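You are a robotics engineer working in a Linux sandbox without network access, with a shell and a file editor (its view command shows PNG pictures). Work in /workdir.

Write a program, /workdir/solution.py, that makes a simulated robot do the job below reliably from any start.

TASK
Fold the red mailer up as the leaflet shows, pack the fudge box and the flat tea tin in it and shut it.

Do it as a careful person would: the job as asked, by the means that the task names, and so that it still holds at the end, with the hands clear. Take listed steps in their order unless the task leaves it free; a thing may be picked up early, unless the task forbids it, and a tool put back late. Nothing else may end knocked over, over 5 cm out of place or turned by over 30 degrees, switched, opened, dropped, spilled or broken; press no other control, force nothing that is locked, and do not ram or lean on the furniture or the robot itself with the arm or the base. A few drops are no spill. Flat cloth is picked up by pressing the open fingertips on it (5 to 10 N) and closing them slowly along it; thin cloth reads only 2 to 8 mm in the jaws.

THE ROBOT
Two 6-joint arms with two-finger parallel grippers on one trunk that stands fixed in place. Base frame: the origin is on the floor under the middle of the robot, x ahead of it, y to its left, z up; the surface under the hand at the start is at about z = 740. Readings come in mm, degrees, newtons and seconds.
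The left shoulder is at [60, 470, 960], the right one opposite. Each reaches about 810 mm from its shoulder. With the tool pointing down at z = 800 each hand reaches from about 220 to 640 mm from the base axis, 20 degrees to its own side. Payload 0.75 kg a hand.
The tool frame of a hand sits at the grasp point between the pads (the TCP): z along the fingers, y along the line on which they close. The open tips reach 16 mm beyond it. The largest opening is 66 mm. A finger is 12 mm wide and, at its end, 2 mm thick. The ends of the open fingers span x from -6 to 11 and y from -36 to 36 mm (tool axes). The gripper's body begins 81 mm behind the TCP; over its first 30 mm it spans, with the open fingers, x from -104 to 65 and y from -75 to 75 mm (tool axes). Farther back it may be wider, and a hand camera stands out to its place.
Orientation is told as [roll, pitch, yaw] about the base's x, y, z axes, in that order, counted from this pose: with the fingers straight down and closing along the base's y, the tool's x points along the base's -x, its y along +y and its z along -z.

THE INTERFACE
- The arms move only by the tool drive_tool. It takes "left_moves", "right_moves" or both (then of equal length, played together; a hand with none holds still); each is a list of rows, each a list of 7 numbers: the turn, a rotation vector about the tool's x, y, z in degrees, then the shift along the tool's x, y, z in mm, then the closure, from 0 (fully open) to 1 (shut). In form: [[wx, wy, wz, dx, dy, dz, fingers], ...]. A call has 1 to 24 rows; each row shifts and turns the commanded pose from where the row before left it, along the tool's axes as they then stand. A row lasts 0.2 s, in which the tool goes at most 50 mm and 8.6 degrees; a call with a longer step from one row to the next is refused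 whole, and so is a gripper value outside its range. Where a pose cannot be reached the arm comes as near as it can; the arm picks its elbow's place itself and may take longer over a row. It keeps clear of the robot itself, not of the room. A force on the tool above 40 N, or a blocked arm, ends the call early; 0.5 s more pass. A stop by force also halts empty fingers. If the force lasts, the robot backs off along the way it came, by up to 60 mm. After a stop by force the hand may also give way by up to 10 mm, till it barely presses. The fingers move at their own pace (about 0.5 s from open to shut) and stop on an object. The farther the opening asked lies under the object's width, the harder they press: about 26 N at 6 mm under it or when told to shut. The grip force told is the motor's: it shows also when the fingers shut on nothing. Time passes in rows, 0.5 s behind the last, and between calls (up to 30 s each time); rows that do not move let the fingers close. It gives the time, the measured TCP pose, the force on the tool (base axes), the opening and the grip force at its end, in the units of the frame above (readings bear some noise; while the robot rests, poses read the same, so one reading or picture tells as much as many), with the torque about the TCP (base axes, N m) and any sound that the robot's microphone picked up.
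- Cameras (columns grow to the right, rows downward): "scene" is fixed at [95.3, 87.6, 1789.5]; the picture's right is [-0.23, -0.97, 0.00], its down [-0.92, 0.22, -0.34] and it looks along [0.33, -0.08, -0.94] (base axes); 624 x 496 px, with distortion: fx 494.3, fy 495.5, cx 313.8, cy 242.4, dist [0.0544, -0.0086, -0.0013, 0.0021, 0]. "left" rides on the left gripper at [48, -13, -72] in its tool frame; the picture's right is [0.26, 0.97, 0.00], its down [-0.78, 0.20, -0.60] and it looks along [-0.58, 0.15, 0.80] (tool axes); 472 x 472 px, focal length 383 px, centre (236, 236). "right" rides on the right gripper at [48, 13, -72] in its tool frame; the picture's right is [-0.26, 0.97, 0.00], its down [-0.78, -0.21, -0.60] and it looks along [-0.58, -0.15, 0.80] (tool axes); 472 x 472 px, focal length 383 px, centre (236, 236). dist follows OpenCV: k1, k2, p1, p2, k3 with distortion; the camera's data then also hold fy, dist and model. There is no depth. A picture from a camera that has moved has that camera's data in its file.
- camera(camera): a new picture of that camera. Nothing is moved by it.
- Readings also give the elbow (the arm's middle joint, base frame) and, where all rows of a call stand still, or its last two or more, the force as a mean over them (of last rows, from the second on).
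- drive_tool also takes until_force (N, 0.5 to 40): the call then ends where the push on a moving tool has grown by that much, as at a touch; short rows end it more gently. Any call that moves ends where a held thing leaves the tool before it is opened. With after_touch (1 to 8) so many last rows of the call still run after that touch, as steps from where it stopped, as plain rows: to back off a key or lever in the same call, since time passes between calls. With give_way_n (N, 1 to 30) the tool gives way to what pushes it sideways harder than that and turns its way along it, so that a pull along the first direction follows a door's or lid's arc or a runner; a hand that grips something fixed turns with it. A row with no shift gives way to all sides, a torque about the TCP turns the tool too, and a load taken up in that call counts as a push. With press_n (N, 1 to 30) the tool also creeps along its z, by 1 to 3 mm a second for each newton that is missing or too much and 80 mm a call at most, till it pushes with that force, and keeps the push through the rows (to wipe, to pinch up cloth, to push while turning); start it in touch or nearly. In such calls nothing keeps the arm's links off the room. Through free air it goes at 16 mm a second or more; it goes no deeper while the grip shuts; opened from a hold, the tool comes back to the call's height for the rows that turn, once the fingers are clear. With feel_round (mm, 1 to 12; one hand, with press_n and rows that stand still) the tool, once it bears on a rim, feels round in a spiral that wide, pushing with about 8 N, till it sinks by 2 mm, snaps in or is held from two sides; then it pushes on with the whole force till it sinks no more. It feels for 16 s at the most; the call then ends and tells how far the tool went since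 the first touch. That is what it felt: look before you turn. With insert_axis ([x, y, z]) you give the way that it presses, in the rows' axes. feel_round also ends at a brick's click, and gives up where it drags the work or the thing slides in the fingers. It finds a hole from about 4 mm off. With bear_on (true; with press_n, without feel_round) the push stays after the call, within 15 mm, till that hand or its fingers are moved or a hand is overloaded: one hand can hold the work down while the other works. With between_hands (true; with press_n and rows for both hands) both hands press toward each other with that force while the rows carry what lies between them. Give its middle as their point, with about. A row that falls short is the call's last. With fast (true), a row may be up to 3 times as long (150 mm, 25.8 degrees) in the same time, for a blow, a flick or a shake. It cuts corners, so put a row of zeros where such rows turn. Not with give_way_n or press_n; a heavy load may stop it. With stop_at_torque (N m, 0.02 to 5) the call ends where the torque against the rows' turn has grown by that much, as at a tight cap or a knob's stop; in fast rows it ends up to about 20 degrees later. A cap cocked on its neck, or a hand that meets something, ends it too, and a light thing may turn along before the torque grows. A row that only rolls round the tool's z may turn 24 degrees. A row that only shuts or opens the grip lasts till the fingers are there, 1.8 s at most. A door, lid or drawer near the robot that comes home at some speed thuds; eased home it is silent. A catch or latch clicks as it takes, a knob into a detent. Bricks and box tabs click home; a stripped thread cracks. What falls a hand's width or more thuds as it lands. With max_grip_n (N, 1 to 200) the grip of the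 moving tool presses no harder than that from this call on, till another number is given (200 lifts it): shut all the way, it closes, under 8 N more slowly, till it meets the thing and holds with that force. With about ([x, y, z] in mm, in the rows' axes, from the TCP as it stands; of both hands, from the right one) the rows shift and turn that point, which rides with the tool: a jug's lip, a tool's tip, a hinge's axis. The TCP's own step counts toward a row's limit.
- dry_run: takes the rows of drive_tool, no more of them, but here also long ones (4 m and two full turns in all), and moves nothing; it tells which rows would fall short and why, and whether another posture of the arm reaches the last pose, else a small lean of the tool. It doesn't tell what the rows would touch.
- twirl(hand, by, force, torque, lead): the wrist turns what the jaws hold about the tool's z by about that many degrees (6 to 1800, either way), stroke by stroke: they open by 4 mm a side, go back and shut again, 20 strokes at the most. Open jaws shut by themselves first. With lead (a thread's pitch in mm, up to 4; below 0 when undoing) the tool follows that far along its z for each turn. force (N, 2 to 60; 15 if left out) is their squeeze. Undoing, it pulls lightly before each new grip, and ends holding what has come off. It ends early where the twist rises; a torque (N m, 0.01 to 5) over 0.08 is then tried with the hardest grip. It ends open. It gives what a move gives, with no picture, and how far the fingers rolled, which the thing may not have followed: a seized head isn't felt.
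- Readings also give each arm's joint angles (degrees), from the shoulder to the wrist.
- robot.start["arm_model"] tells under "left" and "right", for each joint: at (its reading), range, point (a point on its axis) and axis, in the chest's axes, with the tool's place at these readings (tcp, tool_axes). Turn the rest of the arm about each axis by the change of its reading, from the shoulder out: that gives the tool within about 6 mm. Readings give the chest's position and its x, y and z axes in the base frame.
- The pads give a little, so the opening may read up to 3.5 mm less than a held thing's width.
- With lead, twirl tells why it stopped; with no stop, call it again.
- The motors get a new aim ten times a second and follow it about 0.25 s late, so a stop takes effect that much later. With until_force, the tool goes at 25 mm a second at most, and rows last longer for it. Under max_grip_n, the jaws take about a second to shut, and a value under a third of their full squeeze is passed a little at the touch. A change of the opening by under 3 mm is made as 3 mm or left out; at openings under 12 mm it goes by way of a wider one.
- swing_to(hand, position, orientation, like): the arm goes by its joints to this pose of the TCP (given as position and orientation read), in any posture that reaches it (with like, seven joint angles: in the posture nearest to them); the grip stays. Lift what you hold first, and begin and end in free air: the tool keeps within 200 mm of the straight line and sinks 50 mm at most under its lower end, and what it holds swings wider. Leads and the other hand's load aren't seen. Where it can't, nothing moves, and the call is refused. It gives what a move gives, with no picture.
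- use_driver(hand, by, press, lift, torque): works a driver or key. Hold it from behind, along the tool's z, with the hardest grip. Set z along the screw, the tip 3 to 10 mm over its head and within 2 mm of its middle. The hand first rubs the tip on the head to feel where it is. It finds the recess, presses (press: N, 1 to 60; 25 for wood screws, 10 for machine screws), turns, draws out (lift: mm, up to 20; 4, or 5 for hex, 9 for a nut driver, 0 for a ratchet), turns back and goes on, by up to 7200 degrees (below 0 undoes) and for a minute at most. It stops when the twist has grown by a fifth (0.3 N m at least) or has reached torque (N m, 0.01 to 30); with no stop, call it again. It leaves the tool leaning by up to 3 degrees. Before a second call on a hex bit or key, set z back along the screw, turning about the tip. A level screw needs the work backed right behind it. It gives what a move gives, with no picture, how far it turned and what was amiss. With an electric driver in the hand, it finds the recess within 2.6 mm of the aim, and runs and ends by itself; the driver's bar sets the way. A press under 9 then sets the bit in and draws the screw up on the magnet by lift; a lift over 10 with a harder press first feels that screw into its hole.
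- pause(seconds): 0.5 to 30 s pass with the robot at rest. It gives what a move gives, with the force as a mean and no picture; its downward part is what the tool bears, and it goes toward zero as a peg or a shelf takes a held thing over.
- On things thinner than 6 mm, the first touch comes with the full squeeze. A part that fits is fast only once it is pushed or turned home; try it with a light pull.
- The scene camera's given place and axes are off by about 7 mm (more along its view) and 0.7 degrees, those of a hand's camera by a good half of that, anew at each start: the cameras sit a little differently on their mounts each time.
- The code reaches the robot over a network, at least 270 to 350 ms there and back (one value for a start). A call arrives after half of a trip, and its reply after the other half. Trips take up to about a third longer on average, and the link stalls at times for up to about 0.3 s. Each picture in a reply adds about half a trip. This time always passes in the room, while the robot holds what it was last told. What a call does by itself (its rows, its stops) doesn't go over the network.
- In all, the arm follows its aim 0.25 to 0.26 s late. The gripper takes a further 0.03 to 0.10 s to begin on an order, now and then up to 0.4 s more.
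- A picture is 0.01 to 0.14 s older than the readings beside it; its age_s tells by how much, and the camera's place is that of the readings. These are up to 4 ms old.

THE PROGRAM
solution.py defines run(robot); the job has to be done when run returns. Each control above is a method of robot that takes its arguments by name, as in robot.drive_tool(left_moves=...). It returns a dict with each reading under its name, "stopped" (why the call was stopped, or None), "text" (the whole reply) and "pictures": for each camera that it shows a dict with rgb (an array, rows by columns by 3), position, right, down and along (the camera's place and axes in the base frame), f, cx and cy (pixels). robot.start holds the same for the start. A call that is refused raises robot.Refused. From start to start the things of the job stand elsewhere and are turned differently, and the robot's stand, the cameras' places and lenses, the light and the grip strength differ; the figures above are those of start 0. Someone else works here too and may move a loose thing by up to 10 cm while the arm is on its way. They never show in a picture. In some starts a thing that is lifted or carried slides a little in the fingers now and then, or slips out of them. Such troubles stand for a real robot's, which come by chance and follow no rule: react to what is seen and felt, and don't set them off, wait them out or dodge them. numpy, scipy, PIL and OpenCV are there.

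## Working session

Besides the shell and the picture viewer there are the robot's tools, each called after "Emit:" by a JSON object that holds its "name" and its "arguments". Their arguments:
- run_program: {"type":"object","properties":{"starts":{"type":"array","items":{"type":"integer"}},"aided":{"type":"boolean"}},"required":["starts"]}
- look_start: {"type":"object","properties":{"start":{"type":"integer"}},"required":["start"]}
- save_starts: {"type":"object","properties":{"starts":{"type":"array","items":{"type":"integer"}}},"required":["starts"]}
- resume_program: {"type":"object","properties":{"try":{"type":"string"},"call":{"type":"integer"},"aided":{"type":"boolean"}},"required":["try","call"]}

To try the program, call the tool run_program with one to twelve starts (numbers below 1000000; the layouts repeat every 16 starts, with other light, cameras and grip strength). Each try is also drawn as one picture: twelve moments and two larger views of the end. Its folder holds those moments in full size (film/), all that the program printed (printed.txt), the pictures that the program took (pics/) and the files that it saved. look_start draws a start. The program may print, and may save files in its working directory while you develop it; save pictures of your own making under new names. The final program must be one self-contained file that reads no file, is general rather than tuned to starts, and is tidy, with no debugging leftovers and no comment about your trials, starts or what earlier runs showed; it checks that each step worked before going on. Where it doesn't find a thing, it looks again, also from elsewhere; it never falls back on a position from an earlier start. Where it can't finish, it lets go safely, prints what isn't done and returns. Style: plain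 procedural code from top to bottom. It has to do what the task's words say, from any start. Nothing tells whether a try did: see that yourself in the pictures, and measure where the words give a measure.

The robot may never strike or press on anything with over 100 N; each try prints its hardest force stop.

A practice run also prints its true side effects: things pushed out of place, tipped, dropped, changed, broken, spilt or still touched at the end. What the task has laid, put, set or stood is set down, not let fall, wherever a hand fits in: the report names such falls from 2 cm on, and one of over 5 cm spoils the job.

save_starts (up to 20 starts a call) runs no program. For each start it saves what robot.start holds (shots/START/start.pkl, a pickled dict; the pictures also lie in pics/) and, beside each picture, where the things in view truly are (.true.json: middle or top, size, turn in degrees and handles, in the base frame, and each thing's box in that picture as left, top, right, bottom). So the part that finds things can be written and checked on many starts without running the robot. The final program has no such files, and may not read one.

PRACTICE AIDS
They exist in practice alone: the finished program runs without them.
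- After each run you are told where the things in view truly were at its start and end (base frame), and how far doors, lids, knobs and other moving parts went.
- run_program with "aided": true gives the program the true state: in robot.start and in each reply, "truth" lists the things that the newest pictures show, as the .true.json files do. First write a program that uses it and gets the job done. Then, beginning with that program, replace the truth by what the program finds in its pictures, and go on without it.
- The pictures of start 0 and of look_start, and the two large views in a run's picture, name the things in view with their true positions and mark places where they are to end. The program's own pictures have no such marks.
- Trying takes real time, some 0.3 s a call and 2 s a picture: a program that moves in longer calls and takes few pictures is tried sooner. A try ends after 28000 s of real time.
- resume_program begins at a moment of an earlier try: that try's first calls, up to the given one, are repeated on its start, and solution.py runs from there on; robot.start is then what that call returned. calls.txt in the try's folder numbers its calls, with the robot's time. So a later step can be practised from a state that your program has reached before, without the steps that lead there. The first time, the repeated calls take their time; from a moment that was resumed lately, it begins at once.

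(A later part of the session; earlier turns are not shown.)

View /workdir/runs/092_start2020/film.png

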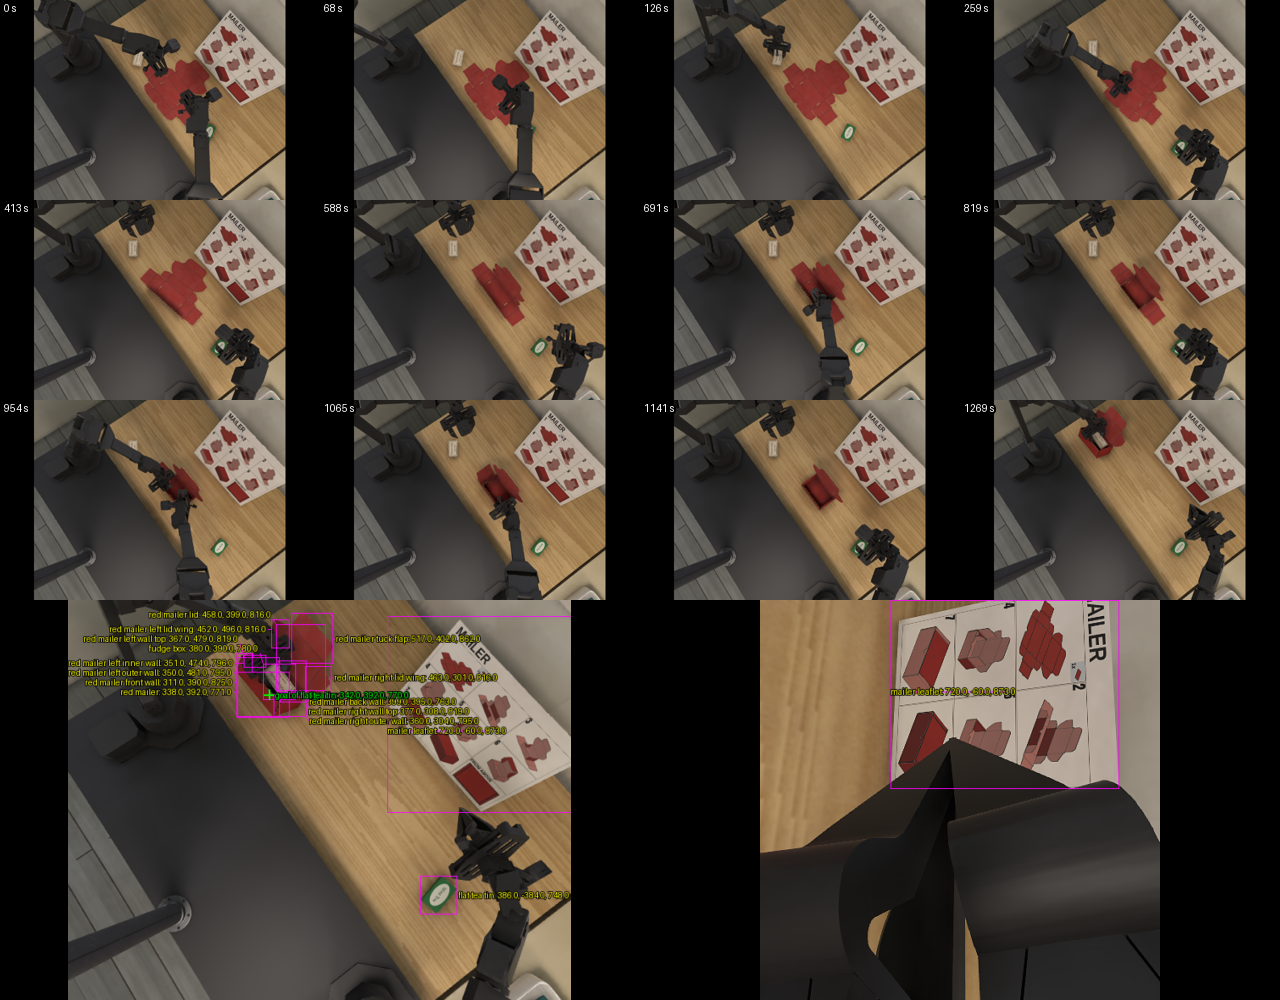

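```bash
cd /workdir && for s in 1004 2020 2021 2022 2023 2060; do echo "== $s"; grep -n "DONE rolling the left" -A30 runs/092_start$s/log.txt | grep -v '\*\*' | sed -n '7,16p' | cut -c1-220; done; grep -n "" runs/092_start2020/calls.txt | sed -n '428,440p' | cut -c1-260; cat dev/harness.py | head -120
```

```text
== 1004
161-[429 1204s] front l:[ -5.6 -46.4  86.4] e[-1.6 -2.9 -3.6] F[-4. -3. -1.] | 
162-[430 1207s] over l:[-4.9 -5.  74.2] e[-0.9 -2.5 -2.8] F[-5. -4.  0.] | 
163-[431 1210s] low l:[ 1.2 24.7 62.1] e[ 5.2 23.2 44.1] F[-14.  -2.  27.] | 
164-   !! 432 stopped in row 4 (left hand): the force on the tool passed its limit at 40 N (the readings are from after the stop); the commanded pose is now the mea
165-[432 1212s] AGAIN packing the fudge box a move was stopped (stopped in row 4 (left hand): the force on the tool passed its limit at 40 N (the readings are from after the stop); the commanded pose is now the measured 
166-   !! 437 stopped in row 11 (left hand): the force on the tool passed its limit at 53 N (the readings are from after the stop); the commanded pose is now the me
167-[437 1226s] AGAIN packing the fudge box a move was stopped (stopped in row 11 (left hand): the force on the tool passed its limit at 53 N (the readings are from after the stop); the commanded pose is now the measured
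168-   !! 441 stopped in row 11 (left hand): the force on the tool passed its limit at 44 N (the readings are from after the stop); the commanded pose is now the me
169-[441 1233s] AGAIN packing the fudge box a move was stopped (stopped in row 11 (left hand): the force on the tool passed its limit at 44 N (the readings are from after the stop); the commanded pose is now the measured
170-   !! 445 stopped in row 11 (left hand): the force on the tool passed its limit at 48 N (the readings are from after the stop); the commanded pose is now the me
== 2020
165-[431 1208s] front l:[ -5.4 -42.1  84.4] e[-1.4  1.4 -5.6] F[-5. -3. -1.] | 
166-[432 1210s] over l:[-4.8 -1.8 72.4] e[-0.8  0.7 -4.6] F[-4. -4. -1.] | 
167-[433 1214s] low l:[ 0.8 27.9 62.7] e[ 4.8 26.4 44.7] F[-14.  -4.  28.] | 
168-   !! 434 stopped in row 4 (left hand): the force on the tool passed its limit at 41 N (the readings are from after the stop); the commanded pose is now the mea
169-[434 1215s] AGAIN packing the fudge box a move was stopped (stopped in row 4 (left hand): the force on the tool passed its limit at 41 N (the readings are from after the stop); the commanded pose is now the measured 
170-   !! 439 stopped in row 11 (left hand): the force on the tool passed its limit at 55 N (the readings are from after the stop); the commanded pose is now the me
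171-[439 1229s] AGAIN packing the fudge box a move was stopped (stopped in row 11 (left hand): the force on the tool passed its limit at 55 N (the readings are from after the stop); the commanded pose is now the measured
172-   !! 443 stopped in row 11 (left hand): the force on the tool passed its limit at 51 N (the readings are from after the stop); the commanded pose is now the me
173-[443 1237s] AGAIN packing the fudge box a move was stopped (stopped in row 11 (left hand): the force on the tool passed its limit at 51 N (the readings are from after the stop); the commanded pose is now the measured
174-   !! 447 stopped in row 11 (left hand): the force on the tool passed its limit at 55 N (the readings are from after the stop); the commanded pose is now the me
== 2021
173-[441 1211s] front l:[ -4.6 -41.2  85.7] e[-0.6  2.3 -4.3] F[-5. -2. -1.] | 
174-[442 1213s] over l:[-3.8 -2.1 74.4] e[ 0.2  0.4 -2.6] F[-4. -4.  0.] | 
175-[443 1217s] low l:[ 1.9 28.6 63. ] e[ 5.9 27.1 45. ] F[-17.  -4.  28.] | 
176-   !! 444 stopped in row 4 (left hand): the force on the tool passed its limit at 41 N (the readings are from after the stop); the commanded pose is now the mea
177-[444 1218s] AGAIN packing the fudge box a move was stopped (stopped in row 4 (left hand): the force on the tool passed its limit at 41 N (the readings are from after the stop); the commanded pose is now the measured 
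178-   !! 449 stopped in row 11 (left hand): the force on the tool passed its limit at 41 N (the readings are from after the stop); the commanded pose is now the me
179-[449 1231s] AGAIN packing the fudge box a move was stopped (stopped in row 11 (left hand): the force on the tool passed its limit at 41 N (the readings are from after the stop); the commanded pose is now the measured
180-   !! 453 stopped in row 11 (left hand): the force on the tool passed its limit at 43 N (the readings are from after the stop); the commanded pose is now the me
181-[453 1239s] AGAIN packing the fudge box a move was stopped (stopped in row 11 (left hand): the force on the tool passed its limit at 43 N (the readings are from after the stop); the commanded pose is now the measured
182-   !! 457 stopped in row 12 (left hand): the force on the tool passed its limit at 42 N (the readings are from after the stop); the commanded pose is now the me
== 2022
154-[397 1072s] front l:[ -6.9 -46.3  86.4] e[-2.9 -2.8 -3.6] F[-5. -3. -0.] | 
155-[398 1074s] over l:[-5.4 -4.1 74. ] e[-1.4 -1.6 -3. ] F[-4. -3. -1.] | 
156-[399 1078s] low l:[-2.8  0.4 20.5] e[ 1.2 -1.1  2.5] F[-5. -5.  4.] | 
157-[400 1079s] down l:[-2.2  1.9 14.2] e[1.8 0.4 5.2] F[-4. -3. 11.] | 
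158-[401 1082s] open l:[-2.1  3.3 14.8] e[1.9 1.8 5.8] F[1. 1. 3.] | 
159-   ~~ 411 agree 0.88 box [391.7   5.5 -91.2] 
162-[412 1110s] DONE packing the fudge box | 
== 2023
192-[492 1305s] front l:[ -4.1 -45.4  95.4] e[-0.1 -1.9  5.4] F[-4. -3. -1.] | 
193-[493 1307s] over l:[-3.8 -5.2 84.1] e[ 0.2 -2.7  7.1] F[-4. -4. -0.] | 
194-[494 1311s] low l:[ 0.5 -2.4 28.9] e[ 4.5 -3.9 10.9] F[-4. -6.  3.] | 
195-[495 1312s] down l:[-0.8 -2.1 17.7] e[ 3.2 -3.6  8.7] F[ 1. -3.  5.] | 
196-[496 1314s] open l:[-1.3 -0.8 17.9] e[ 2.7 -2.3  8.9] F[-1. -3.  6.] | 
197-   ~~ 506 agree 0.95 box [388.2   5.4 -91.6] 
200-[507 1343s] DONE packing the fudge box | 
== 2060
174-[445 1216s] front l:[ -4.2 -42.9  88.3] e[-0.2  0.6 -1.7] F[-4. -3. -1.] | 
175-[446 1218s] over l:[-2.6 -2.9 75.5] e[ 1.4 -0.4 -1.5] F[-4. -4. -0.] | 
176-[447 1222s] low l:[ 2.8 25.8 63.6] e[ 6.8 24.3 45.6] F[-13.  -3.  26.] | 
177-[448 1224s] down l:[-0.1  4.5 12.4] e[3.9 3.  3.4] F[ 0. -2.  9.] | 
178-[449 1225s] open l:[ 0.8  3.1 10.7] e[4.8 1.6 1.7] F[ 2. -1.  7.] | 
179-   ~~ 460 agree 0.93 box [388.3  -0.2 -88.9] LID=-12
184-[462 1255s] DONE packing the fudge box | 
428:428 1197.8 s drive_tool
429:429 1199.8 s drive_tool
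430:430 1202.5 s drive_tool
431:431 1207.8 s drive_tool
432:432 1210.5 s drive_tool
433:433 1213.8 s drive_tool
434:434 1215.4 s drive_tool
435:435 1216.5 s drive_tool
436:436 1218.4 s drive_tool
437:437 1224.1 s drive_tool
438:438 1225.8 s drive_tool
439:439 1228.8 s drive_tool
440:440 1230.0 s drive_tool


import pickle, os, traceback
np.set_printoptions(linewidth=220, suppress=True, precision=1)
DEV = dict(n=0, truth=None, log=[], parts={})
SHORT = {'front wall':'F','back wall':'B','lid':'LID','tuck flap':'TUCK'}
for _s in ('left','right'):
    for _a,_b in (('front ear','fe'),('back ear','be'),('outer wall','out'),('wall top','top'),('inner wall','in'),('lid wing','wing')): SHORT[_s+' '+_a]=_s[0].upper()+_b
def note_(*a):
    line=' '.join(map(str,a)); open('log.txt','a').write(line+'\n')
    if not DEV.get('quiet'): print(line)
class Spy:
    def __init__(s, r): s.r=r; s.start=r.start; s.Refused=r.Refused; DEV['truth']=r.start.get('truth')
    def __getattr__(s, name):
        def call(**k):
            r=getattr(s.r,name)(**k); DEV['n']+=1
            if r.get('truth') is not None: DEV['truth']=r['truth']; angles()
            if r.get('stopped'): note_('   !!',DEV['n'],r['stopped'][:150])
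            odd={a:b for a,b in r.items() if not a.startswith(('left','right','chest')) and a not in('stopped','text','clock','truth','pictures','taken')}
            odd.pop('stops so far',0); odd={a:b for a,b in odd.items() if not a.startswith('stopped')}
            if odd: note_('   ##',DEV['n'],odd)
            return r
        return call
def angles():
    t=DEV['truth'] or []; o={SHORT[a['name'][11:]]:a['now'] for a in t if 'now' in a}
    for side,S in (('left','L'),('right','R')):
        w=[a for a in t if a['name'][11:]==side+' inner wall']
        if w and S+'top' not in o and S+'out' in o and w[0].get('handles'):
            w=w[0]; d=np.array(w['handles'][0])-w['pivot']; out=np.cross(UP,w['axis']); tot=np.degrees(np.arctan2(d[2],d@out))%360
            o[S+'top']=wrap(tot-o[S+'out']-o[S+'in'])
    DEV['parts'].update(o)
    m=[(a['centre'],a['yaw'],a['tilt']) for a in t if a['name']=='red mailer']
    return ' '.join(f'{k}={v:.0f}' for k,v in sorted(o.items()) if abs(v)>=2 and not (k[1:] in ('in','out','top','be','fe') and DEV.get('terse') and abs(v-90)<7))+(' box %.0f %.0f %.0f yaw %.0f tilt %.0f'%(*m[0][0],m[0][1],m[0][2]) if m else '')
def say(tag='',hands=(),at=TIP):
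    s=''
    for h in ([hands] if isinstance(hands,str) else hands):
        p,ax=wanted_pose(h); s+=f' {h[0]}:{to_box(true_point(h,at))} e{(true_point(h,at)-p-ax@at)@rot_z(STATE["box"][2])} F{np.round(force_on(h)@rot_z(STATE["box"][2]))}'
    line=f'[{DEV["n"]} {STATE["reply"].get("clock",0):.0f}s] {tag}{s} | {angles()}'
    open('log.txt','a').write(line+'\n'); pickle.dump((STATE,DEV['n'],DEV['truth'],DEV['parts']),open(f'{DEV["n"]}.ck','wb'))
    if not DEV.get('quiet'): print(line)
def snap(robot,cam,name):
    p=look(robot,cam); cv2.imwrite(f'{name}.png',p['rgb'][...,::-1]); pickle.dump((p,DEV['truth'],{k:v for k,v in STATE.items()}),open(name+'.pic','wb')); return p
def checkpoint(name):
    print('CHECKPOINT',name,'call',DEV['n'],'clock',STATE['reply'].get('clock')); pickle.dump((STATE,DEV['n'],DEV['truth'],DEV['parts']),open(name+'.ck','wb'))
def restore(path):
    s,DEV['n'],DEV['truth'],*p=pickle.load(open('/workdir/runs/'+path+'.ck','rb')); STATE.update(s); DEV['parts'].update(*p); STATE['folds']=defaultdict(float,STATE.get('folds',{}))
_run=run
def run(robot):
    try: main(Spy(robot))
    except Failed as e: print('FAILED',e)
    except Exception: print(traceback.format_exc()[-900:])
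def bx(v): return rot_z(STATE['box'][2])@np.array(v,float)
def stn(p,ax,**k):
    if 'push' in k: k['push']=bx(k['push'])
    return station(to_room(p),ax,**k)
def goto(robot,h,p,ax,gap=0.0,at=TIP):
    swing_joints(robot,{h:[inverse(h,to_room(p)-ax@at,ax,STATE[h]['want'])]},gap=gap)
def hyst(robot,h):
    q0=STATE[h]['want'].copy(); out=[]
    for w in [1,.6,.2,-.2,-.5,-.8,-1.1,-1.4,-1.8,-1.2,-.6,0,.5,.8,1.1,1.4,1.8,-1,1,-1]:
        STATE[h]['way']=np.full(6,float(w)); send(robot,{h:[(*aim_for(h),1.0)]*2}); print(w,np.round((true_joints(h)-q0)/FRICTION,1))
    STATE[h]['way']=-np.ones(6)
PIV={'front wall':(0,-51.5),'back wall':(0,51.5),'left outer wall':(-88,0),'right outer wall':(88,0)}
def tbox():
    t=DEV['truth'] or []; m=[a for a in t if a['name']=='red mailer']
    if not m: return None
    A=[(0,0)];B=[m[0]['centre'][:2]]
    for a in t:
        if a['name'][11:] in PIV: A.append(PIV[a['name'][11:]]); B.append(a['pivot'][:2])
    A=np.array(A,float);B=np.array(B,float)
    return fit(lambda b:(A@rot_z(b[2])[:2,:2].T+b[:2]-B).ravel(),[*m[0]['centre'][:2],m[0]['yaw']],[5,5,.5],[1],3)
def track():
    b=tbox()
    if b is None: return
    if 'gauge' not in STATE: STATE['gauge']=STATE['box']-b
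    STATE['box']=b+STATE['gauge']
LONG={'F':'front','B':'back','LID':'lid','TUCK':'tuck'}
for _s in ('left','right'):
    for _a,_b in (('front ear','fe'),('back ear','be'),('outer','out'),('top','top'),('inner','in'),('wing','wing')): LONG[_s[0].upper()+_b]=_s+' '+_a
def seen(robot,**k):
    """truth stands in for vision; k = expected (for dry runs)"""
    angles(); track(); STATE['folds'].update({LONG[a]:b for a,b in DEV['parts'].items()})

def tpos(h,at=TIP):
    b=tbox()
    return to_box(true_point(h,at),b+STATE['gauge']) if b is not None else None
def stepwise(robot,routes,tag='',**k):
    for i in range(max(map(len,routes.values()))):
        move(robot,{h:[r[i]] for h,r in routes.items()},rest=0,**k)
        s=''
        for h in SIDE:
            at=routes[h][i]['at'] if h in routes else TIP; p,ax=wanted_pose(h)
            s+=f' {h[0]}:{tpos(h,at)} e{(true_point(h,at)-p-ax@at)@rot_z(STATE["box"][2])} F{np.round(force_on(h)@rot_z(STATE["box"][2]))}'
        print(f'{tag}{i}{s} | {angles()}')

def true_item(name):
    t=[a for a in DEV['truth'] if a['name'].startswith(name)]
    if t: DEV['item'+name]=(t[0]['centre'],t[0]['yaw'],t[0]['tilt'])
    c,yaw,tilt=DEV['item'+name]; b=STATE['box']-STATE['gauge']
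    return np.r_[to_room(to_box(c,b))[:2],yaw+STATE['gauge'][2]]
def items_said():
    b=STATE['box']-STATE['gauge']
    note_('   items',[(a['name'][:5],to_box(a['centre'],b).round(),round(wrap(a['yaw']-b[2],180)),a['tilt']) for a in DEV['truth'] if a['name'][0]=='f'])



DEBUG={}
def say_fit(**k): DEBUG.update(k)
def say_plain(*a): note_('   ..',*a)
_look,_measure,_match_item=look,measure,match_item
def look(robot,c):
    p=_look(robot,c); p['truth']=DEV['truth']; return p
def keep(pics,tag,extra=None,**more):
    """pictures with the truth that goes with them"""
    import copy
    tr={}; DEV['fresh']={}
    for p in pics:
        DEV['truth']=p.get('truth'); old=dict(DEV['parts']); DEV['parts'].clear(); angles(); DEV['fresh'].update(DEV['parts']); DEV['parts'].update({**old,**DEV['fresh']})
        for a in DEV['truth'] or []: tr[a['name']]=a
    DEV['truth']=list(tr.values()); angles()
```

```bash
cd /workdir && for b in 07 08 09; do for d in runs/${b}?_start*; do [ -f $d/log.txt ] && grep -A1 -E "\] over [lr]:" $d/log.txt | grep -E "\] (over|low) " | paste - - | sed -E 's/\[[0-9]+ [0-9]+s\] //g; s/ \| */ |/g' | awk -v d=${d#runs/} '{print d, $0}' | cut -c1-215; done; done | grep " over l" | tail -70
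```

```text
076_start60 over l:[-184.1   -6.6    4.4] e[-2.6 -2.1 -0.4] F[-8. -4. 22.] r:[101.5 -22.2  28.8] e[ 6.9 -4.4  1.6] F[ 9. -9. 20.] |F=146 Lfe=-26 Rfe=-25 box 345 5 741 yaw -79 tilt 0	over l:[-183.1   -8.3    4.6] e[-
076_start60 over l:[-4.6 -2.2 75.4] e[-0.6  0.3 -1.6] F[-5. -4. -0.] |B=89 F=90 LID=-6 Lbe=89 Lfe=89 Lin=84 Lout=90 Ltop=95 Rin=85 Rout=90 Rtop=94 box 390 5 742 yaw -86 tilt 0	low l:[-1.3 -1.1 20.7] e[ 2.7 -2.6  2.7
076_start62 over l:[-183.9   -4.7    4.8] e[-2.5  0.  -0.1] F[-6. -4. 23.] r:[ 98.  -21.1  28.9] e[ 3.4 -3.3  1.8] F[ 8. -8. 21.] |F=146 Lfe=-27 Rfe=-26 box 344 16 741 yaw -82 tilt 0	over l:[-183.    -5.5    4.7] e[
076_start62 over l:[-5.7 -4.5 74.1] e[-1.7 -2.  -2.9] F[-5. -4. -0.] |B=89 F=90 LID=-5 Lbe=89 Lfe=89 Lin=84 Lout=90 Ltop=95 Rout=90 Rtop=94 box 385 0 742 yaw -88 tilt 0	low l:[-2.5 -1.3 19.9] e[ 1.5 -2.8  1.9] F[-5.
076_start64 over l:[-183.8   -5.6    4.5] e[-3.1 -1.1 -0.4] F[-5. -1. 20.] r:[ 97.9 -23.   27.1] e[ 3.3 -5.3 -0.1] F[ 9. -9. 23.] |F=146 Lfe=-27 Rfe=-26 box 341 9 741 yaw -85 tilt 0	over l:[-183.6   -5.5    4.7] e[-
076_start64 over l:[-5.3 -5.1 75.9] e[-1.3 -2.6 -1.1] F[-4. -4.  0.] |B=89 F=90 LID=-5 Lbe=89 Lfe=89 Lin=84 Lout=90 Ltop=95 Rin=85 Rout=90 Rtop=94 box 382 -6 742 yaw -89 tilt 0	low l:[-1.2 -1.8 22.7] e[ 2.8 -3.3  4.
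077_start56 over l:[-181.2    5.6    5.6] e[-0.3  0.2  0.8] F[-7. -6. 29.] r:[98.  18.  29.3] e[ 3.7 -0.1  1.7] F[-4.  4.  5.] |B=145 Lbe=-24 Lfe=-12 Lout=-4 Rbe=-32 box 330 15 743 yaw -86 tilt 1	
078_start65 over l:[-182.5   -4.5    5.4] e[-1.9  0.1  0.5] F[-2. -1. 20.] r:[ 96.4 -22.2  27.2] e[ 1.7 -4.4  0.1] F[ 8. -8. 20.] |F=146 Lfe=-27 Rfe=-26 box 338 17 741 yaw -82 tilt 0	over l:[-181.8   -4.9    5.4] e[
078_start65 over l:[-3.1 -4.4 73.5] e[ 0.9 -1.9 -3.5] F[-5. -3. -0.] |B=89 F=90 LID=-5 Lbe=89 Lfe=89 Lin=84 Lout=90 Ltop=95 Rin=85 Rout=90 Rtop=94 box 378 0 741 yaw -88 tilt 0	low l:[ 0.3 -2.1 19.6] e[ 4.3 -3.6  1.6
078_start66 over l:[-185.    -5.5    4.8] e[-3.1 -0.2 -0.1] F[-11.  -4.  29.] r:[ 97.7 -20.3  27.9] e[ 3.  -2.5  0.7] F[ 7. -8. 22.] |F=146 Lfe=-28 Rfe=-27 box 342 -3 741 yaw -76 tilt 0	over l:[-185.7   -7.2    4.8]
078_start66 over l:[-1.9 -1.1 73.3] e[ 2.1  1.4 -3.7] F[-4. -4.  0.] |B=89 F=90 LID=-6 Lbe=89 Lfe=89 Lin=84 Lout=90 Ltop=95 Rout=90 Rtop=94 box 382 1 741 yaw -88 tilt 0	low l:[ 1.9  2.5 19.6] e[5.9 1.  1.6] F[-5. -6
078_start67 over l:[-184.3   -6.9    5.2] e[-2.4 -2.4  0.3] F[-7. -4. 26.] r:[ 99.2 -23.2  30. ] e[ 4.5 -5.4  2.9] F[ 7. -7. 19.] |F=146 Lfe=-26 Rfe=-26 box 336 10 741 yaw -82 tilt 0	over l:[-183.6   -6.4    5.5] e[
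078_start67 over l:[-4.8 -6.  74.6] e[-0.8 -3.5 -2.4] F[-5. -3. -1.] |B=89 F=90 LID=-4 Lbe=89 Lfe=89 Lin=84 Lout=90 Ltop=95 Rout=90 Rtop=94 box 379 -3 741 yaw -90 tilt 0	low l:[-0.8 -3.  21.6] e[ 3.2 -4.5  3.6] F[-5
078_start68 over l:[-181.2   -4.5    5.1] e[-0.6 -0.6  0.2] F[-8. -5. 26.] r:[100.  -22.5  28. ] e[ 5.4 -4.7  0.8] F[  9. -10.  22.] |F=146 Lfe=-27 Rfe=-26 box 342 10 741 yaw -80 tilt 0	over l:[-182.2   -5.5    5.1]
078_start69 over l:[-183.2   -3.     4.3] e[-2.9  1.1 -0.6] F[-12.  -3.  25.] r:[102.3 -23.4  27.3] e[ 7.7 -5.6  0.2] F[ 11. -11.  22.] |F=146 Lfe=-26 Rfe=-25 box 342 6 741 yaw -80 tilt 0	over l:[-184.3   -6.1    4.
078_start69 over l:[-3.2 -4.2 72.6] e[ 0.8 -1.7 -4.4] F[-4. -3.  0.] |B=89 F=90 LID=-5 Lbe=89 Lfe=89 Lin=84 Lout=90 Ltop=95 Rout=90 Rtop=94 box 384 -1 742 yaw -88 tilt 0	low l:[ 0.2  5.3 21.6] e[4.2 3.8 3.6] F[-3. -
078_start70 over l:[-183.3   -3.9    4.9] e[-2.4  0.6  0.1] F[-7. -2. 19.] r:[ 96.9 -22.   27. ] e[ 2.3 -4.3 -0.1] F[ 6. -9. 20.] |F=146 Lfe=-28 Rfe=-27 box 335 3 741 yaw -74 tilt 0	over l:[-184.5   -5.6    5.1] e[-
078_start70 over l:[-4.2 -3.5 75.2] e[-0.2 -1.  -1.8] F[-5. -4. -0.] |B=89 F=90 LID=-5 Lbe=89 Lfe=89 Lin=84 Lout=90 Ltop=95 Rout=90 Rtop=94 box 383 -7 742 yaw -92 tilt 0	low l:[-0.8 -0.9 20.7] e[ 3.2 -2.4  2.7] F[-5
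078_start71 over l:[-187.3   -5.5    4.7] e[-3.8 -1.  -0.2] F[-9. -4. 28.] r:[ 99.  -19.3  26. ] e[ 4.4 -1.5 -1.1] F[  7. -10.  22.] |F=146 Lfe=-25 Rfe=-25 box 348 -1 741 yaw -74 tilt 0	over l:[-188.9   -8.6    5. ]
078_start71 over l:[-4.1 -3.3 80.1] e[-0.1 -0.8  3.1] F[-4. -3.  1.] |B=89 F=90 LID=-6 Lbe=89 Lfe=89 Lin=84 Lout=90 Ltop=95 Rin=85 Rout=90 Rtop=95 box 378 7 742 yaw -89 tilt 0	low l:[-3.2  1.5 25.3] e[ 0.8 -0.   7.3
078_start72 over l:[-185.7   -4.2    5.4] e[-2.1  0.3  0.6] F[-8. -4. 25.] r:[ 98.6 -20.9  28.4] e[ 4.  -3.1  1.2] F[ 8. -8. 21.] |F=146 Lfe=-27 Rfe=-26 box 342 19 741 yaw -82 tilt 0	over l:[-182.1   -5.8    5.5] e[
078_start73 over l:[-183.3   -3.2    5. ] e[-2.   0.7  0.1] F[-4. -3. 22.] r:[ 99.1 -23.6  27.4] e[ 4.4 -5.8  0.3] F[ 7. -9. 20.] |F=146 Lfe=-26 Rfe=-26 box 339 2 741 yaw -79 tilt 0	over l:[-185.4   -4.1    5.2] e[-
078_start73 over l:[-2.5 -4.7 73. ] e[ 1.5 -2.2 -4. ] F[-3. -4. -0.] |B=89 F=90 LID=-4 Lbe=89 Lfe=89 Lin=84 Lout=90 Ltop=95 Rout=90 Rtop=94 box 387 0 741 yaw -88 tilt 0	low l:[ 0.5  1.4 21.2] e[ 4.5 -0.1  3.2] F[-5.
078_start74 over l:[-182.7   -3.6    5.3] e[-1.3  0.3  0.4] F[-12.  -5.  30.] r:[100.3 -20.5  28.5] e[ 5.7 -2.7  1.4] F[10. -8. 21.] |F=146 Lfe=-28 Rfe=-26 box 346 4 741 yaw -81 tilt 0	over l:[-181.9   -4.7    5.2] 
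078_start75 over l:[-183.2   -4.2    5. ] e[-2.7 -0.1  0.1] F[-4. -2. 19.] r:[ 98.4 -22.4  27.1] e[ 3.8 -4.7 -0. ] F[ 7. -8. 20.] |F=146 Lfe=-27 Rfe=-26 box 350 8 741 yaw -81 tilt 0	over l:[-185.6   -5.7    5.3] e[-
078_start75 over l:[-5.9 -4.6 74.3] e[-1.9 -2.1 -2.7] F[-4. -5. -1.] |B=89 F=90 LID=-5 Lbe=89 Lfe=89 Lin=84 Lout=90 Ltop=95 Rout=90 Rtop=94 box 393 -3 742 yaw -88 tilt 0	low l:[-3.3  0.4 19.9] e[ 0.7 -1.1  1.9] F[-5
078_start77 over l:[-183.9   -4.1    4.6] e[-3.3 -0.  -0.3] F[-6. -2. 19.] r:[ 96.7 -20.1  28.2] e[ 2.  -2.3  1. ] F[ 7. -6. 22.] |F=146 Lfe=-27 Rfe=-26 box 333 -3 741 yaw -80 tilt 0	over l:[-182.8   -6.1    4.6] e[
078_start77 over l:[-4.  -4.5 76.4] e[ 0.  -2.  -0.6] F[-5. -4. -0.] |B=89 F=90 LID=-6 Lbe=89 Lfe=89 Lin=84 Lout=90 Ltop=95 Rin=85 Rout=90 Rtop=94 box 387 -2 743 yaw -89 tilt 1	low l:[ 0.6  6.4 26.9] e[4.6 4.9 8.9] 
091_start1002 over l:[-183.    -5.5    4.9] e[-1.1 -1.5  0. ] F[-15.  -5.  33.] r:[100.2 -23.   29.4] e[ 5.6 -5.2  2.3] F[10. -9. 20.] |F=146 Lfe=-27 Rfe=-26 box 342 3 741 yaw -80 tilt 0	over l:[-185.8   -3.7    5.1
091_start1002 over l:[-184.7   -7.8    5.1] e[-2.  -1.1  0.2] F[-7. -3. 26.] r:[99.8 18.6 28.4] e[5.5 0.5 0.8] F[-1.  5.  6.] |B=145 Lbe=-24 Lfe=-14 Lout=-3 Rbe=-32 Rfe=-4 box 339 -1 743 yaw -77 tilt 1	over l:[-4.5 
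091_start1004 over l:[-184.3   -5.3    4.3] e[-3.5 -0.7 -0.6] F[-5. -3. 22.] r:[ 99.7 -21.6  28.5] e[ 5.1 -3.8  1.4] F[ 8. -8. 21.] |F=146 Lfe=-27 Rfe=-26 box 350 7 741 yaw -81 tilt 0	over l:[-182.8   -6.7    4.5] e
091_start1004 over l:[-2.7 -4.  73.7] e[ 1.3 -1.5 -3.3] F[-3. -3.  0.] |B=89 F=90 LID=-5 Lbe=89 Lfe=89 Lin=89 Ltop=90 Rout=90 Rtop=94 box 385 3 742 yaw -89 tilt 0	low l:[ 1.1 -0.8 20.2] e[ 5.1 -2.3  2.2] F[-5. -6.  
091_start1006 over l:[-185.3   -5.7    4.6] e[-3.7 -1.2 -0.2] F[-5. -2. 21.] r:[ 99.5 -20.2  27.1] e[ 4.9 -2.4 -0. ] F[ 9. -7. 20.] |F=146 Lfe=-25 Rfe=-25 box 348 16 741 yaw -82 tilt 0	over l:[-180.3   -6.5    4.7] 
091_start1006 over l:[-3.6 -5.5 74.4] e[ 0.4 -3.  -2.6] F[-4. -4.  0.] |B=89 F=90 LID=-5 Lbe=89 Lfe=89 Lin=84 Lout=90 Ltop=95 Rin=85 Rout=90 Rtop=94 box 383 3 742 yaw -88 tilt 0	low l:[-0.2 -1.4 19.5] e[ 3.8 -2.9  1
091_start1007 over l:[-183.2   -2.9    4.7] e[-3.   1.  -0.2] F[-4. -2. 21.] r:[ 99.9 -21.1  28.1] e[ 5.3 -3.3  1. ] F[10. -8. 22.] |F=146 Lfe=-27 Rfe=-26 box 347 8 741 yaw -83 tilt 0	over l:[-183.    -3.6    5.1] e
091_start1007 over l:[-9.7 -4.1 71.4] e[-5.7 -1.6 -5.6] F[-5. -3. -1.] |B=89 F=90 LID=-4 Lbe=89 Lfe=89 Lin=85 Lout=90 Ltop=94 Rin=85 Rout=90 Rtop=94 box 382 4 741 yaw -86 tilt 0	low l:[-7.4 -1.6 18.9] e[-3.4 -3.1  0
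091_start2003 over l:[-185.7   -5.5    4.7] e[-3.4 -1.1 -0.1] F[-9. -5. 27.] r:[ 99.6 -22.9  28.6] e[ 4.9 -5.1  1.5] F[ 9. -9. 21.] |F=146 Lfe=-27 Rfe=-26 box 336 9 741 yaw -81 tilt 0	over l:[-184.4   -8.     4.9] e
091_start2003 over l:[-2.4 -5.6 75.3] e[ 1.6 -3.1 -1.7] F[-5. -4. -0.] |B=89 F=90 LID=-4 Lbe=89 Lfe=89 Lin=84 Lout=90 Ltop=95 Rout=90 Rtop=94 box 379 -3 742 yaw -88 tilt 0	low l:[ 0.6 -3.8 21.7] e[ 4.6 -5.3  3.7] F[
091_start2034 over l:[-182.6   -2.8    5.2] e[-1.6  1.1  0.3] F[-4. -1. 19.] r:[ 98.3 -23.1  29.1] e[ 3.6 -5.3  2. ] F[ 5. -9. 21.] |F=146 Lfe=-27 Rfe=-26 box 340 -7 742 yaw -73 tilt 0	over l:[-184.3   -6.5    5.3] 
091_start2034 over l:[-5.2 -5.2 75.5] e[-1.2 -2.7 -1.5] F[-4. -2. -0.] |B=89 F=90 LID=-4 Lbe=89 Lfe=89 Lin=84 Lout=90 Ltop=95 Rin=85 Rout=90 Rtop=94 box 382 -6 742 yaw -92 tilt 0	low l:[-1.2 -1.1 21. ] e[ 2.8 -2.6  
091_start2063 over l:[-184.4   -6.1    5.1] e[-3.2 -2.4  0.2] F[-8. -4. 25.] r:[ 97.4 -21.5  27.3] e[ 2.8 -3.7  0.2] F[ 6. -7. 19.] |F=146 Lfe=-26 Rfe=-26 box 345 5 741 yaw -79 tilt 0	over l:[-185.    -6.5    5.4] e
091_start2063 over l:[-5.1 -4.  75.9] e[-1.1 -1.5 -1.1] F[-4. -3.  0.] |B=89 F=90 LID=-4 Lbe=89 Lfe=89 Lin=84 Lout=90 Ltop=95 Rin=85 Rout=90 Rtop=94 box 389 -1 742 yaw -87 tilt 0	low l:[-1.7 -1.6 21.9] e[ 2.3 -3.1  
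091_start2091 over l:[-184.8   -4.4    4.9] e[-3.2 -0.3  0. ] F[-5. -4. 22.] r:[ 96.9 -21.   28.3] e[ 2.3 -3.2  1.1] F[ 6. -7. 20.] |F=146 Lfe=-27 Rfe=-26 box 352 10 741 yaw -83 tilt 0	over l:[-185.2   -4.8    5.4] 
091_start2091 over l:[-5.9 -4.8 71.9] e[-1.9 -2.3 -5.1] F[-4. -3. -1.] |B=89 F=90 LID=-4 Lin=84 Lout=90 Ltop=95 Rout=90 Rtop=94 box 388 0 742 yaw -88 tilt 0	low l:[-2.2 -2.2 18.7] e[ 1.8 -3.7  0.7] F[-5. -6.  4.] |B
091_start2095 over l:[-182.8   -6.3    4.5] e[-2.5 -2.8 -0.4] F[-8. -5. 23.] r:[ 97.2 -18.8  27.3] e[ 2.6 -1.   0.2] F[ 3. -2. 17.] |F=145 Lfe=-24 Rfe=-25 box 346 8 741 yaw -80 tilt 0	over l:[-184.3   -8.     4.7] e
091_start2095 over l:[-3.9 -3.5 75.5] e[ 0.1 -1.  -1.5] F[-4. -3. -0.] |B=89 F=90 LID=-4 Lout=90 Ltop=95 Rin=85 Rout=90 Rtop=94 box 387 -3 742 yaw -88 tilt 0	low l:[-1.5 -2.2 21.8] e[ 2.5 -3.7  3.8] F[-5. -6.  4.] |
092_start1002 over l:[-184.2   -4.6    5. ] e[-1.8 -0.2  0.1] F[-7. -4. 26.] r:[ 99.8 -21.8  28.4] e[ 5.2 -4.   1.3] F[11. -9. 22.] |	over l:[-183.4   -6.8    4.9] e[-0.4 -1.7  0.1] F[-8. -4. 24.] r:[100.9  18.6  28
092_start1002 over l:[-4.  -3.5 75.6] e[-0.  -1.  -1.4] F[-3. -3. -1.] |	low l:[-0.2 -1.7 21.4] e[ 3.8 -3.2  3.4] F[-3. -5.  2.] |
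092_start1004 over l:[-181.7   -6.8    4.4] e[-2.  -2.4 -0.5] F[-4. -3. 19.] r:[ 99.8 -21.4  27.5] e[ 5.2 -3.6  0.4] F[ 9. -8. 21.] |	over l:[-181.2   -7.     4.5] e[-1.2 -1.3 -0.3] F[-6. -3. 21.] r:[98.3 17.7 28.9]
092_start1004 over l:[-4.9 -5.  74.2] e[-0.9 -2.5 -2.8] F[-5. -4.  0.] |	low l:[ 1.2 24.7 62.1] e[ 5.2 23.2 44.1] F[-14.  -2.  27.] |
092_start2003 over l:[-186.1   -3.9    4.7] e[-3.3  0.1 -0.2] F[-6. -3. 25.] r:[ 99.1 -21.7  29. ] e[ 4.5 -3.9  1.9] F[ 8. -7. 21.] |	over l:[-185.2   -4.5    4.8] e[-2.9 -0.1 -0. ] F[-8. -4. 26.] r:[99.  18.7 28.3]
092_start2003 over l:[-3.1 -5.7 73.6] e[ 0.9 -3.2 -3.4] F[-5. -4. -1.] |	low l:[ 0.1 -2.5 20.5] e[ 4.1 -4.   2.5] F[-5. -6.  4.] |
092_start2011 over l:[-184.6   -5.3    4.9] e[-2.9 -1.   0.1] F[-6. -2. 21.] r:[ 99.8 -22.   27.6] e[ 5.2 -4.2  0.5] F[ 9. -9. 21.] |	over l:[-184.2   -5.2    5.4] e[-2.  -0.5  0.5] F[-0. -1. 15.] r:[97.4 18.7 27.9]
092_start2011 over l:[-5.1 -4.4 75.2] e[-1.1 -1.9 -1.8] F[-4. -3. -2.] |	low l:[-3.2  1.  21. ] e[ 0.8 -0.5  3. ] F[-5. -7.  3.] |
092_start2020 over l:[-185.    -6.3    4.8] e[-3.1 -1.9 -0.1] F[-9. -5. 26.] r:[ 98.3 -22.4  26.7] e[ 3.7 -4.6 -0.5] F[ 10. -10.  21.] |	over l:[-182.4   -7.4    4.9] e[-1.9 -2.4  0.1] F[-2. -2. 18.] r:[98.2 18.5 28
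092_start2020 over l:[-4.8 -1.8 72.4] e[-0.8  0.7 -4.6] F[-4. -4. -1.] |	low l:[ 0.8 27.9 62.7] e[ 4.8 26.4 44.7] F[-14.  -4.  28.] |
092_start2021 over l:[-182.9   -6.2    5.1] e[-1.7 -2.   0.2] F[-6. -3. 21.] r:[100.4 -23.1  27.2] e[ 5.8 -5.3  0. ] F[ 7. -9. 20.] |	over l:[-183.4   -9.     5. ] e[-3.7 -4.4  0.2] F[-2. -2. 17.] r:[97.4 18.6 28.7]
092_start2021 over l:[-3.8 -2.1 74.4] e[ 0.2  0.4 -2.6] F[-4. -4.  0.] |	low l:[ 1.9 28.6 63. ] e[ 5.9 27.1 45. ] F[-17.  -4.  28.] |
092_start2022 over l:[-180.5   -3.1    4.7] e[-0.4  1.1 -0.2] F[-5. -1. 20.] r:[ 97.2 -21.2  27.3] e[ 2.6 -3.4  0.2] F[ 7. -8. 20.] |	over l:[-182.4   -5.9    4.7] e[-2.8 -1.4 -0.2] F[-2. -3. 17.] r:[97.2 14.4 27.7]
092_start2022 over l:[-5.4 -4.1 74. ] e[-1.4 -1.6 -3. ] F[-4. -3. -1.] |	low l:[-2.8  0.4 20.5] e[ 1.2 -1.1  2.5] F[-5. -5.  4.] |
092_start2023 over l:[-184.7   -3.1    5.1] e[-2.3  1.4  0.2] F[-6. -3. 23.] r:[ 98.7 -23.6  27.9] e[ 4.1 -5.8  0.8] F[ 8. -9. 19.] |	over l:[-185.2   -7.5    5.2] e[-4.2 -2.8  0.3] F[-2. -2. 17.] r:[98.5 18.6 28.5]
092_start2023 over l:[-3.8 -5.2 84.1] e[ 0.2 -2.7  7.1] F[-4. -4. -0.] |	low l:[ 0.5 -2.4 28.9] e[ 4.5 -3.9 10.9] F[-4. -6.  3.] |
092_start2060 over l:[-181.    -4.4    4.8] e[-1.  -0.2 -0.1] F[-3. -2. 18.] r:[ 98.6 -23.5  27.9] e[ 4.  -5.7  0.8] F[ 7. -7. 19.] |	over l:[-182.7   -7.3    4.6] e[-2.  -2.7 -0.3] F[-4. -3. 18.] r:[97.4 16.9 29.1]
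092_start2060 over l:[-2.6 -2.9 75.5] e[ 1.4 -0.4 -1.5] F[-4. -4. -0.] |	low l:[ 2.8 25.8 63.6] e[ 6.8 24.3 45.6] F[-13.  -3.  26.] |
092_start2083 over l:[-185.    -7.2    4.8] e[-2.2 -3.1 -0. ] F[-6. -4. 25.] r:[ 97.9 -20.9  29.1] e[ 3.3 -3.1  2. ] F[ 7. -6. 20.] |	over l:[-183.3   -7.6    4.8] e[-0.1 -2.4 -0.1] F[-6. -6. 27.] r:[100.   18.8  28
092_start2083 over l:[-3.  -6.2 75.8] e[ 1.  -3.7 -1.2] F[-5. -3.  0.] |	low l:[ 1.4 -3.6 22.1] e[ 5.4 -5.1  4.1] F[-4. -6.  4.] |
092_start2091 over l:[-184.    -3.4    5.2] e[-2.7  0.2  0.3] F[-10.  -6.  28.] r:[ 98.4 -22.5  27.4] e[ 3.8 -4.8  0.3] F[  8. -10.  20.] |	over l:[-186.2   -7.4    5.2] e[-2.9 -2.2  0.3] F[-7. -5. 24.] r:[98.3 17.4
092_start2091 over l:[-5.  -4.5 73.9] e[-1.  -2.  -3.1] F[-3. -3.  0.] |	low l:[-3.   0.2 19.2] e[ 1.  -1.3  1.2] F[-7. -6.  3.] |
092_start2095 over l:[-184.7   -5.     4.5] e[-2.7 -0.9 -0.4] F[-7. -3. 24.] r:[ 97.1 -18.1  26.5] e[ 2.5 -0.3 -0.6] F[ 4. -4. 19.] |	over l:[-183.1   -5.9    4.6] e[-2.4 -1.6 -0.3] F[-6. -4. 22.] r:[97.4 16.3 28.2]
092_start2095 over l:[-3.3 -2.4 76.8] e[ 0.7  0.1 -0.2] F[-4. -3. -1.] |	low l:[-0.2 -0.7 22.5] e[ 3.8 -2.2  4.5] F[-4. -5.  4.] |
```

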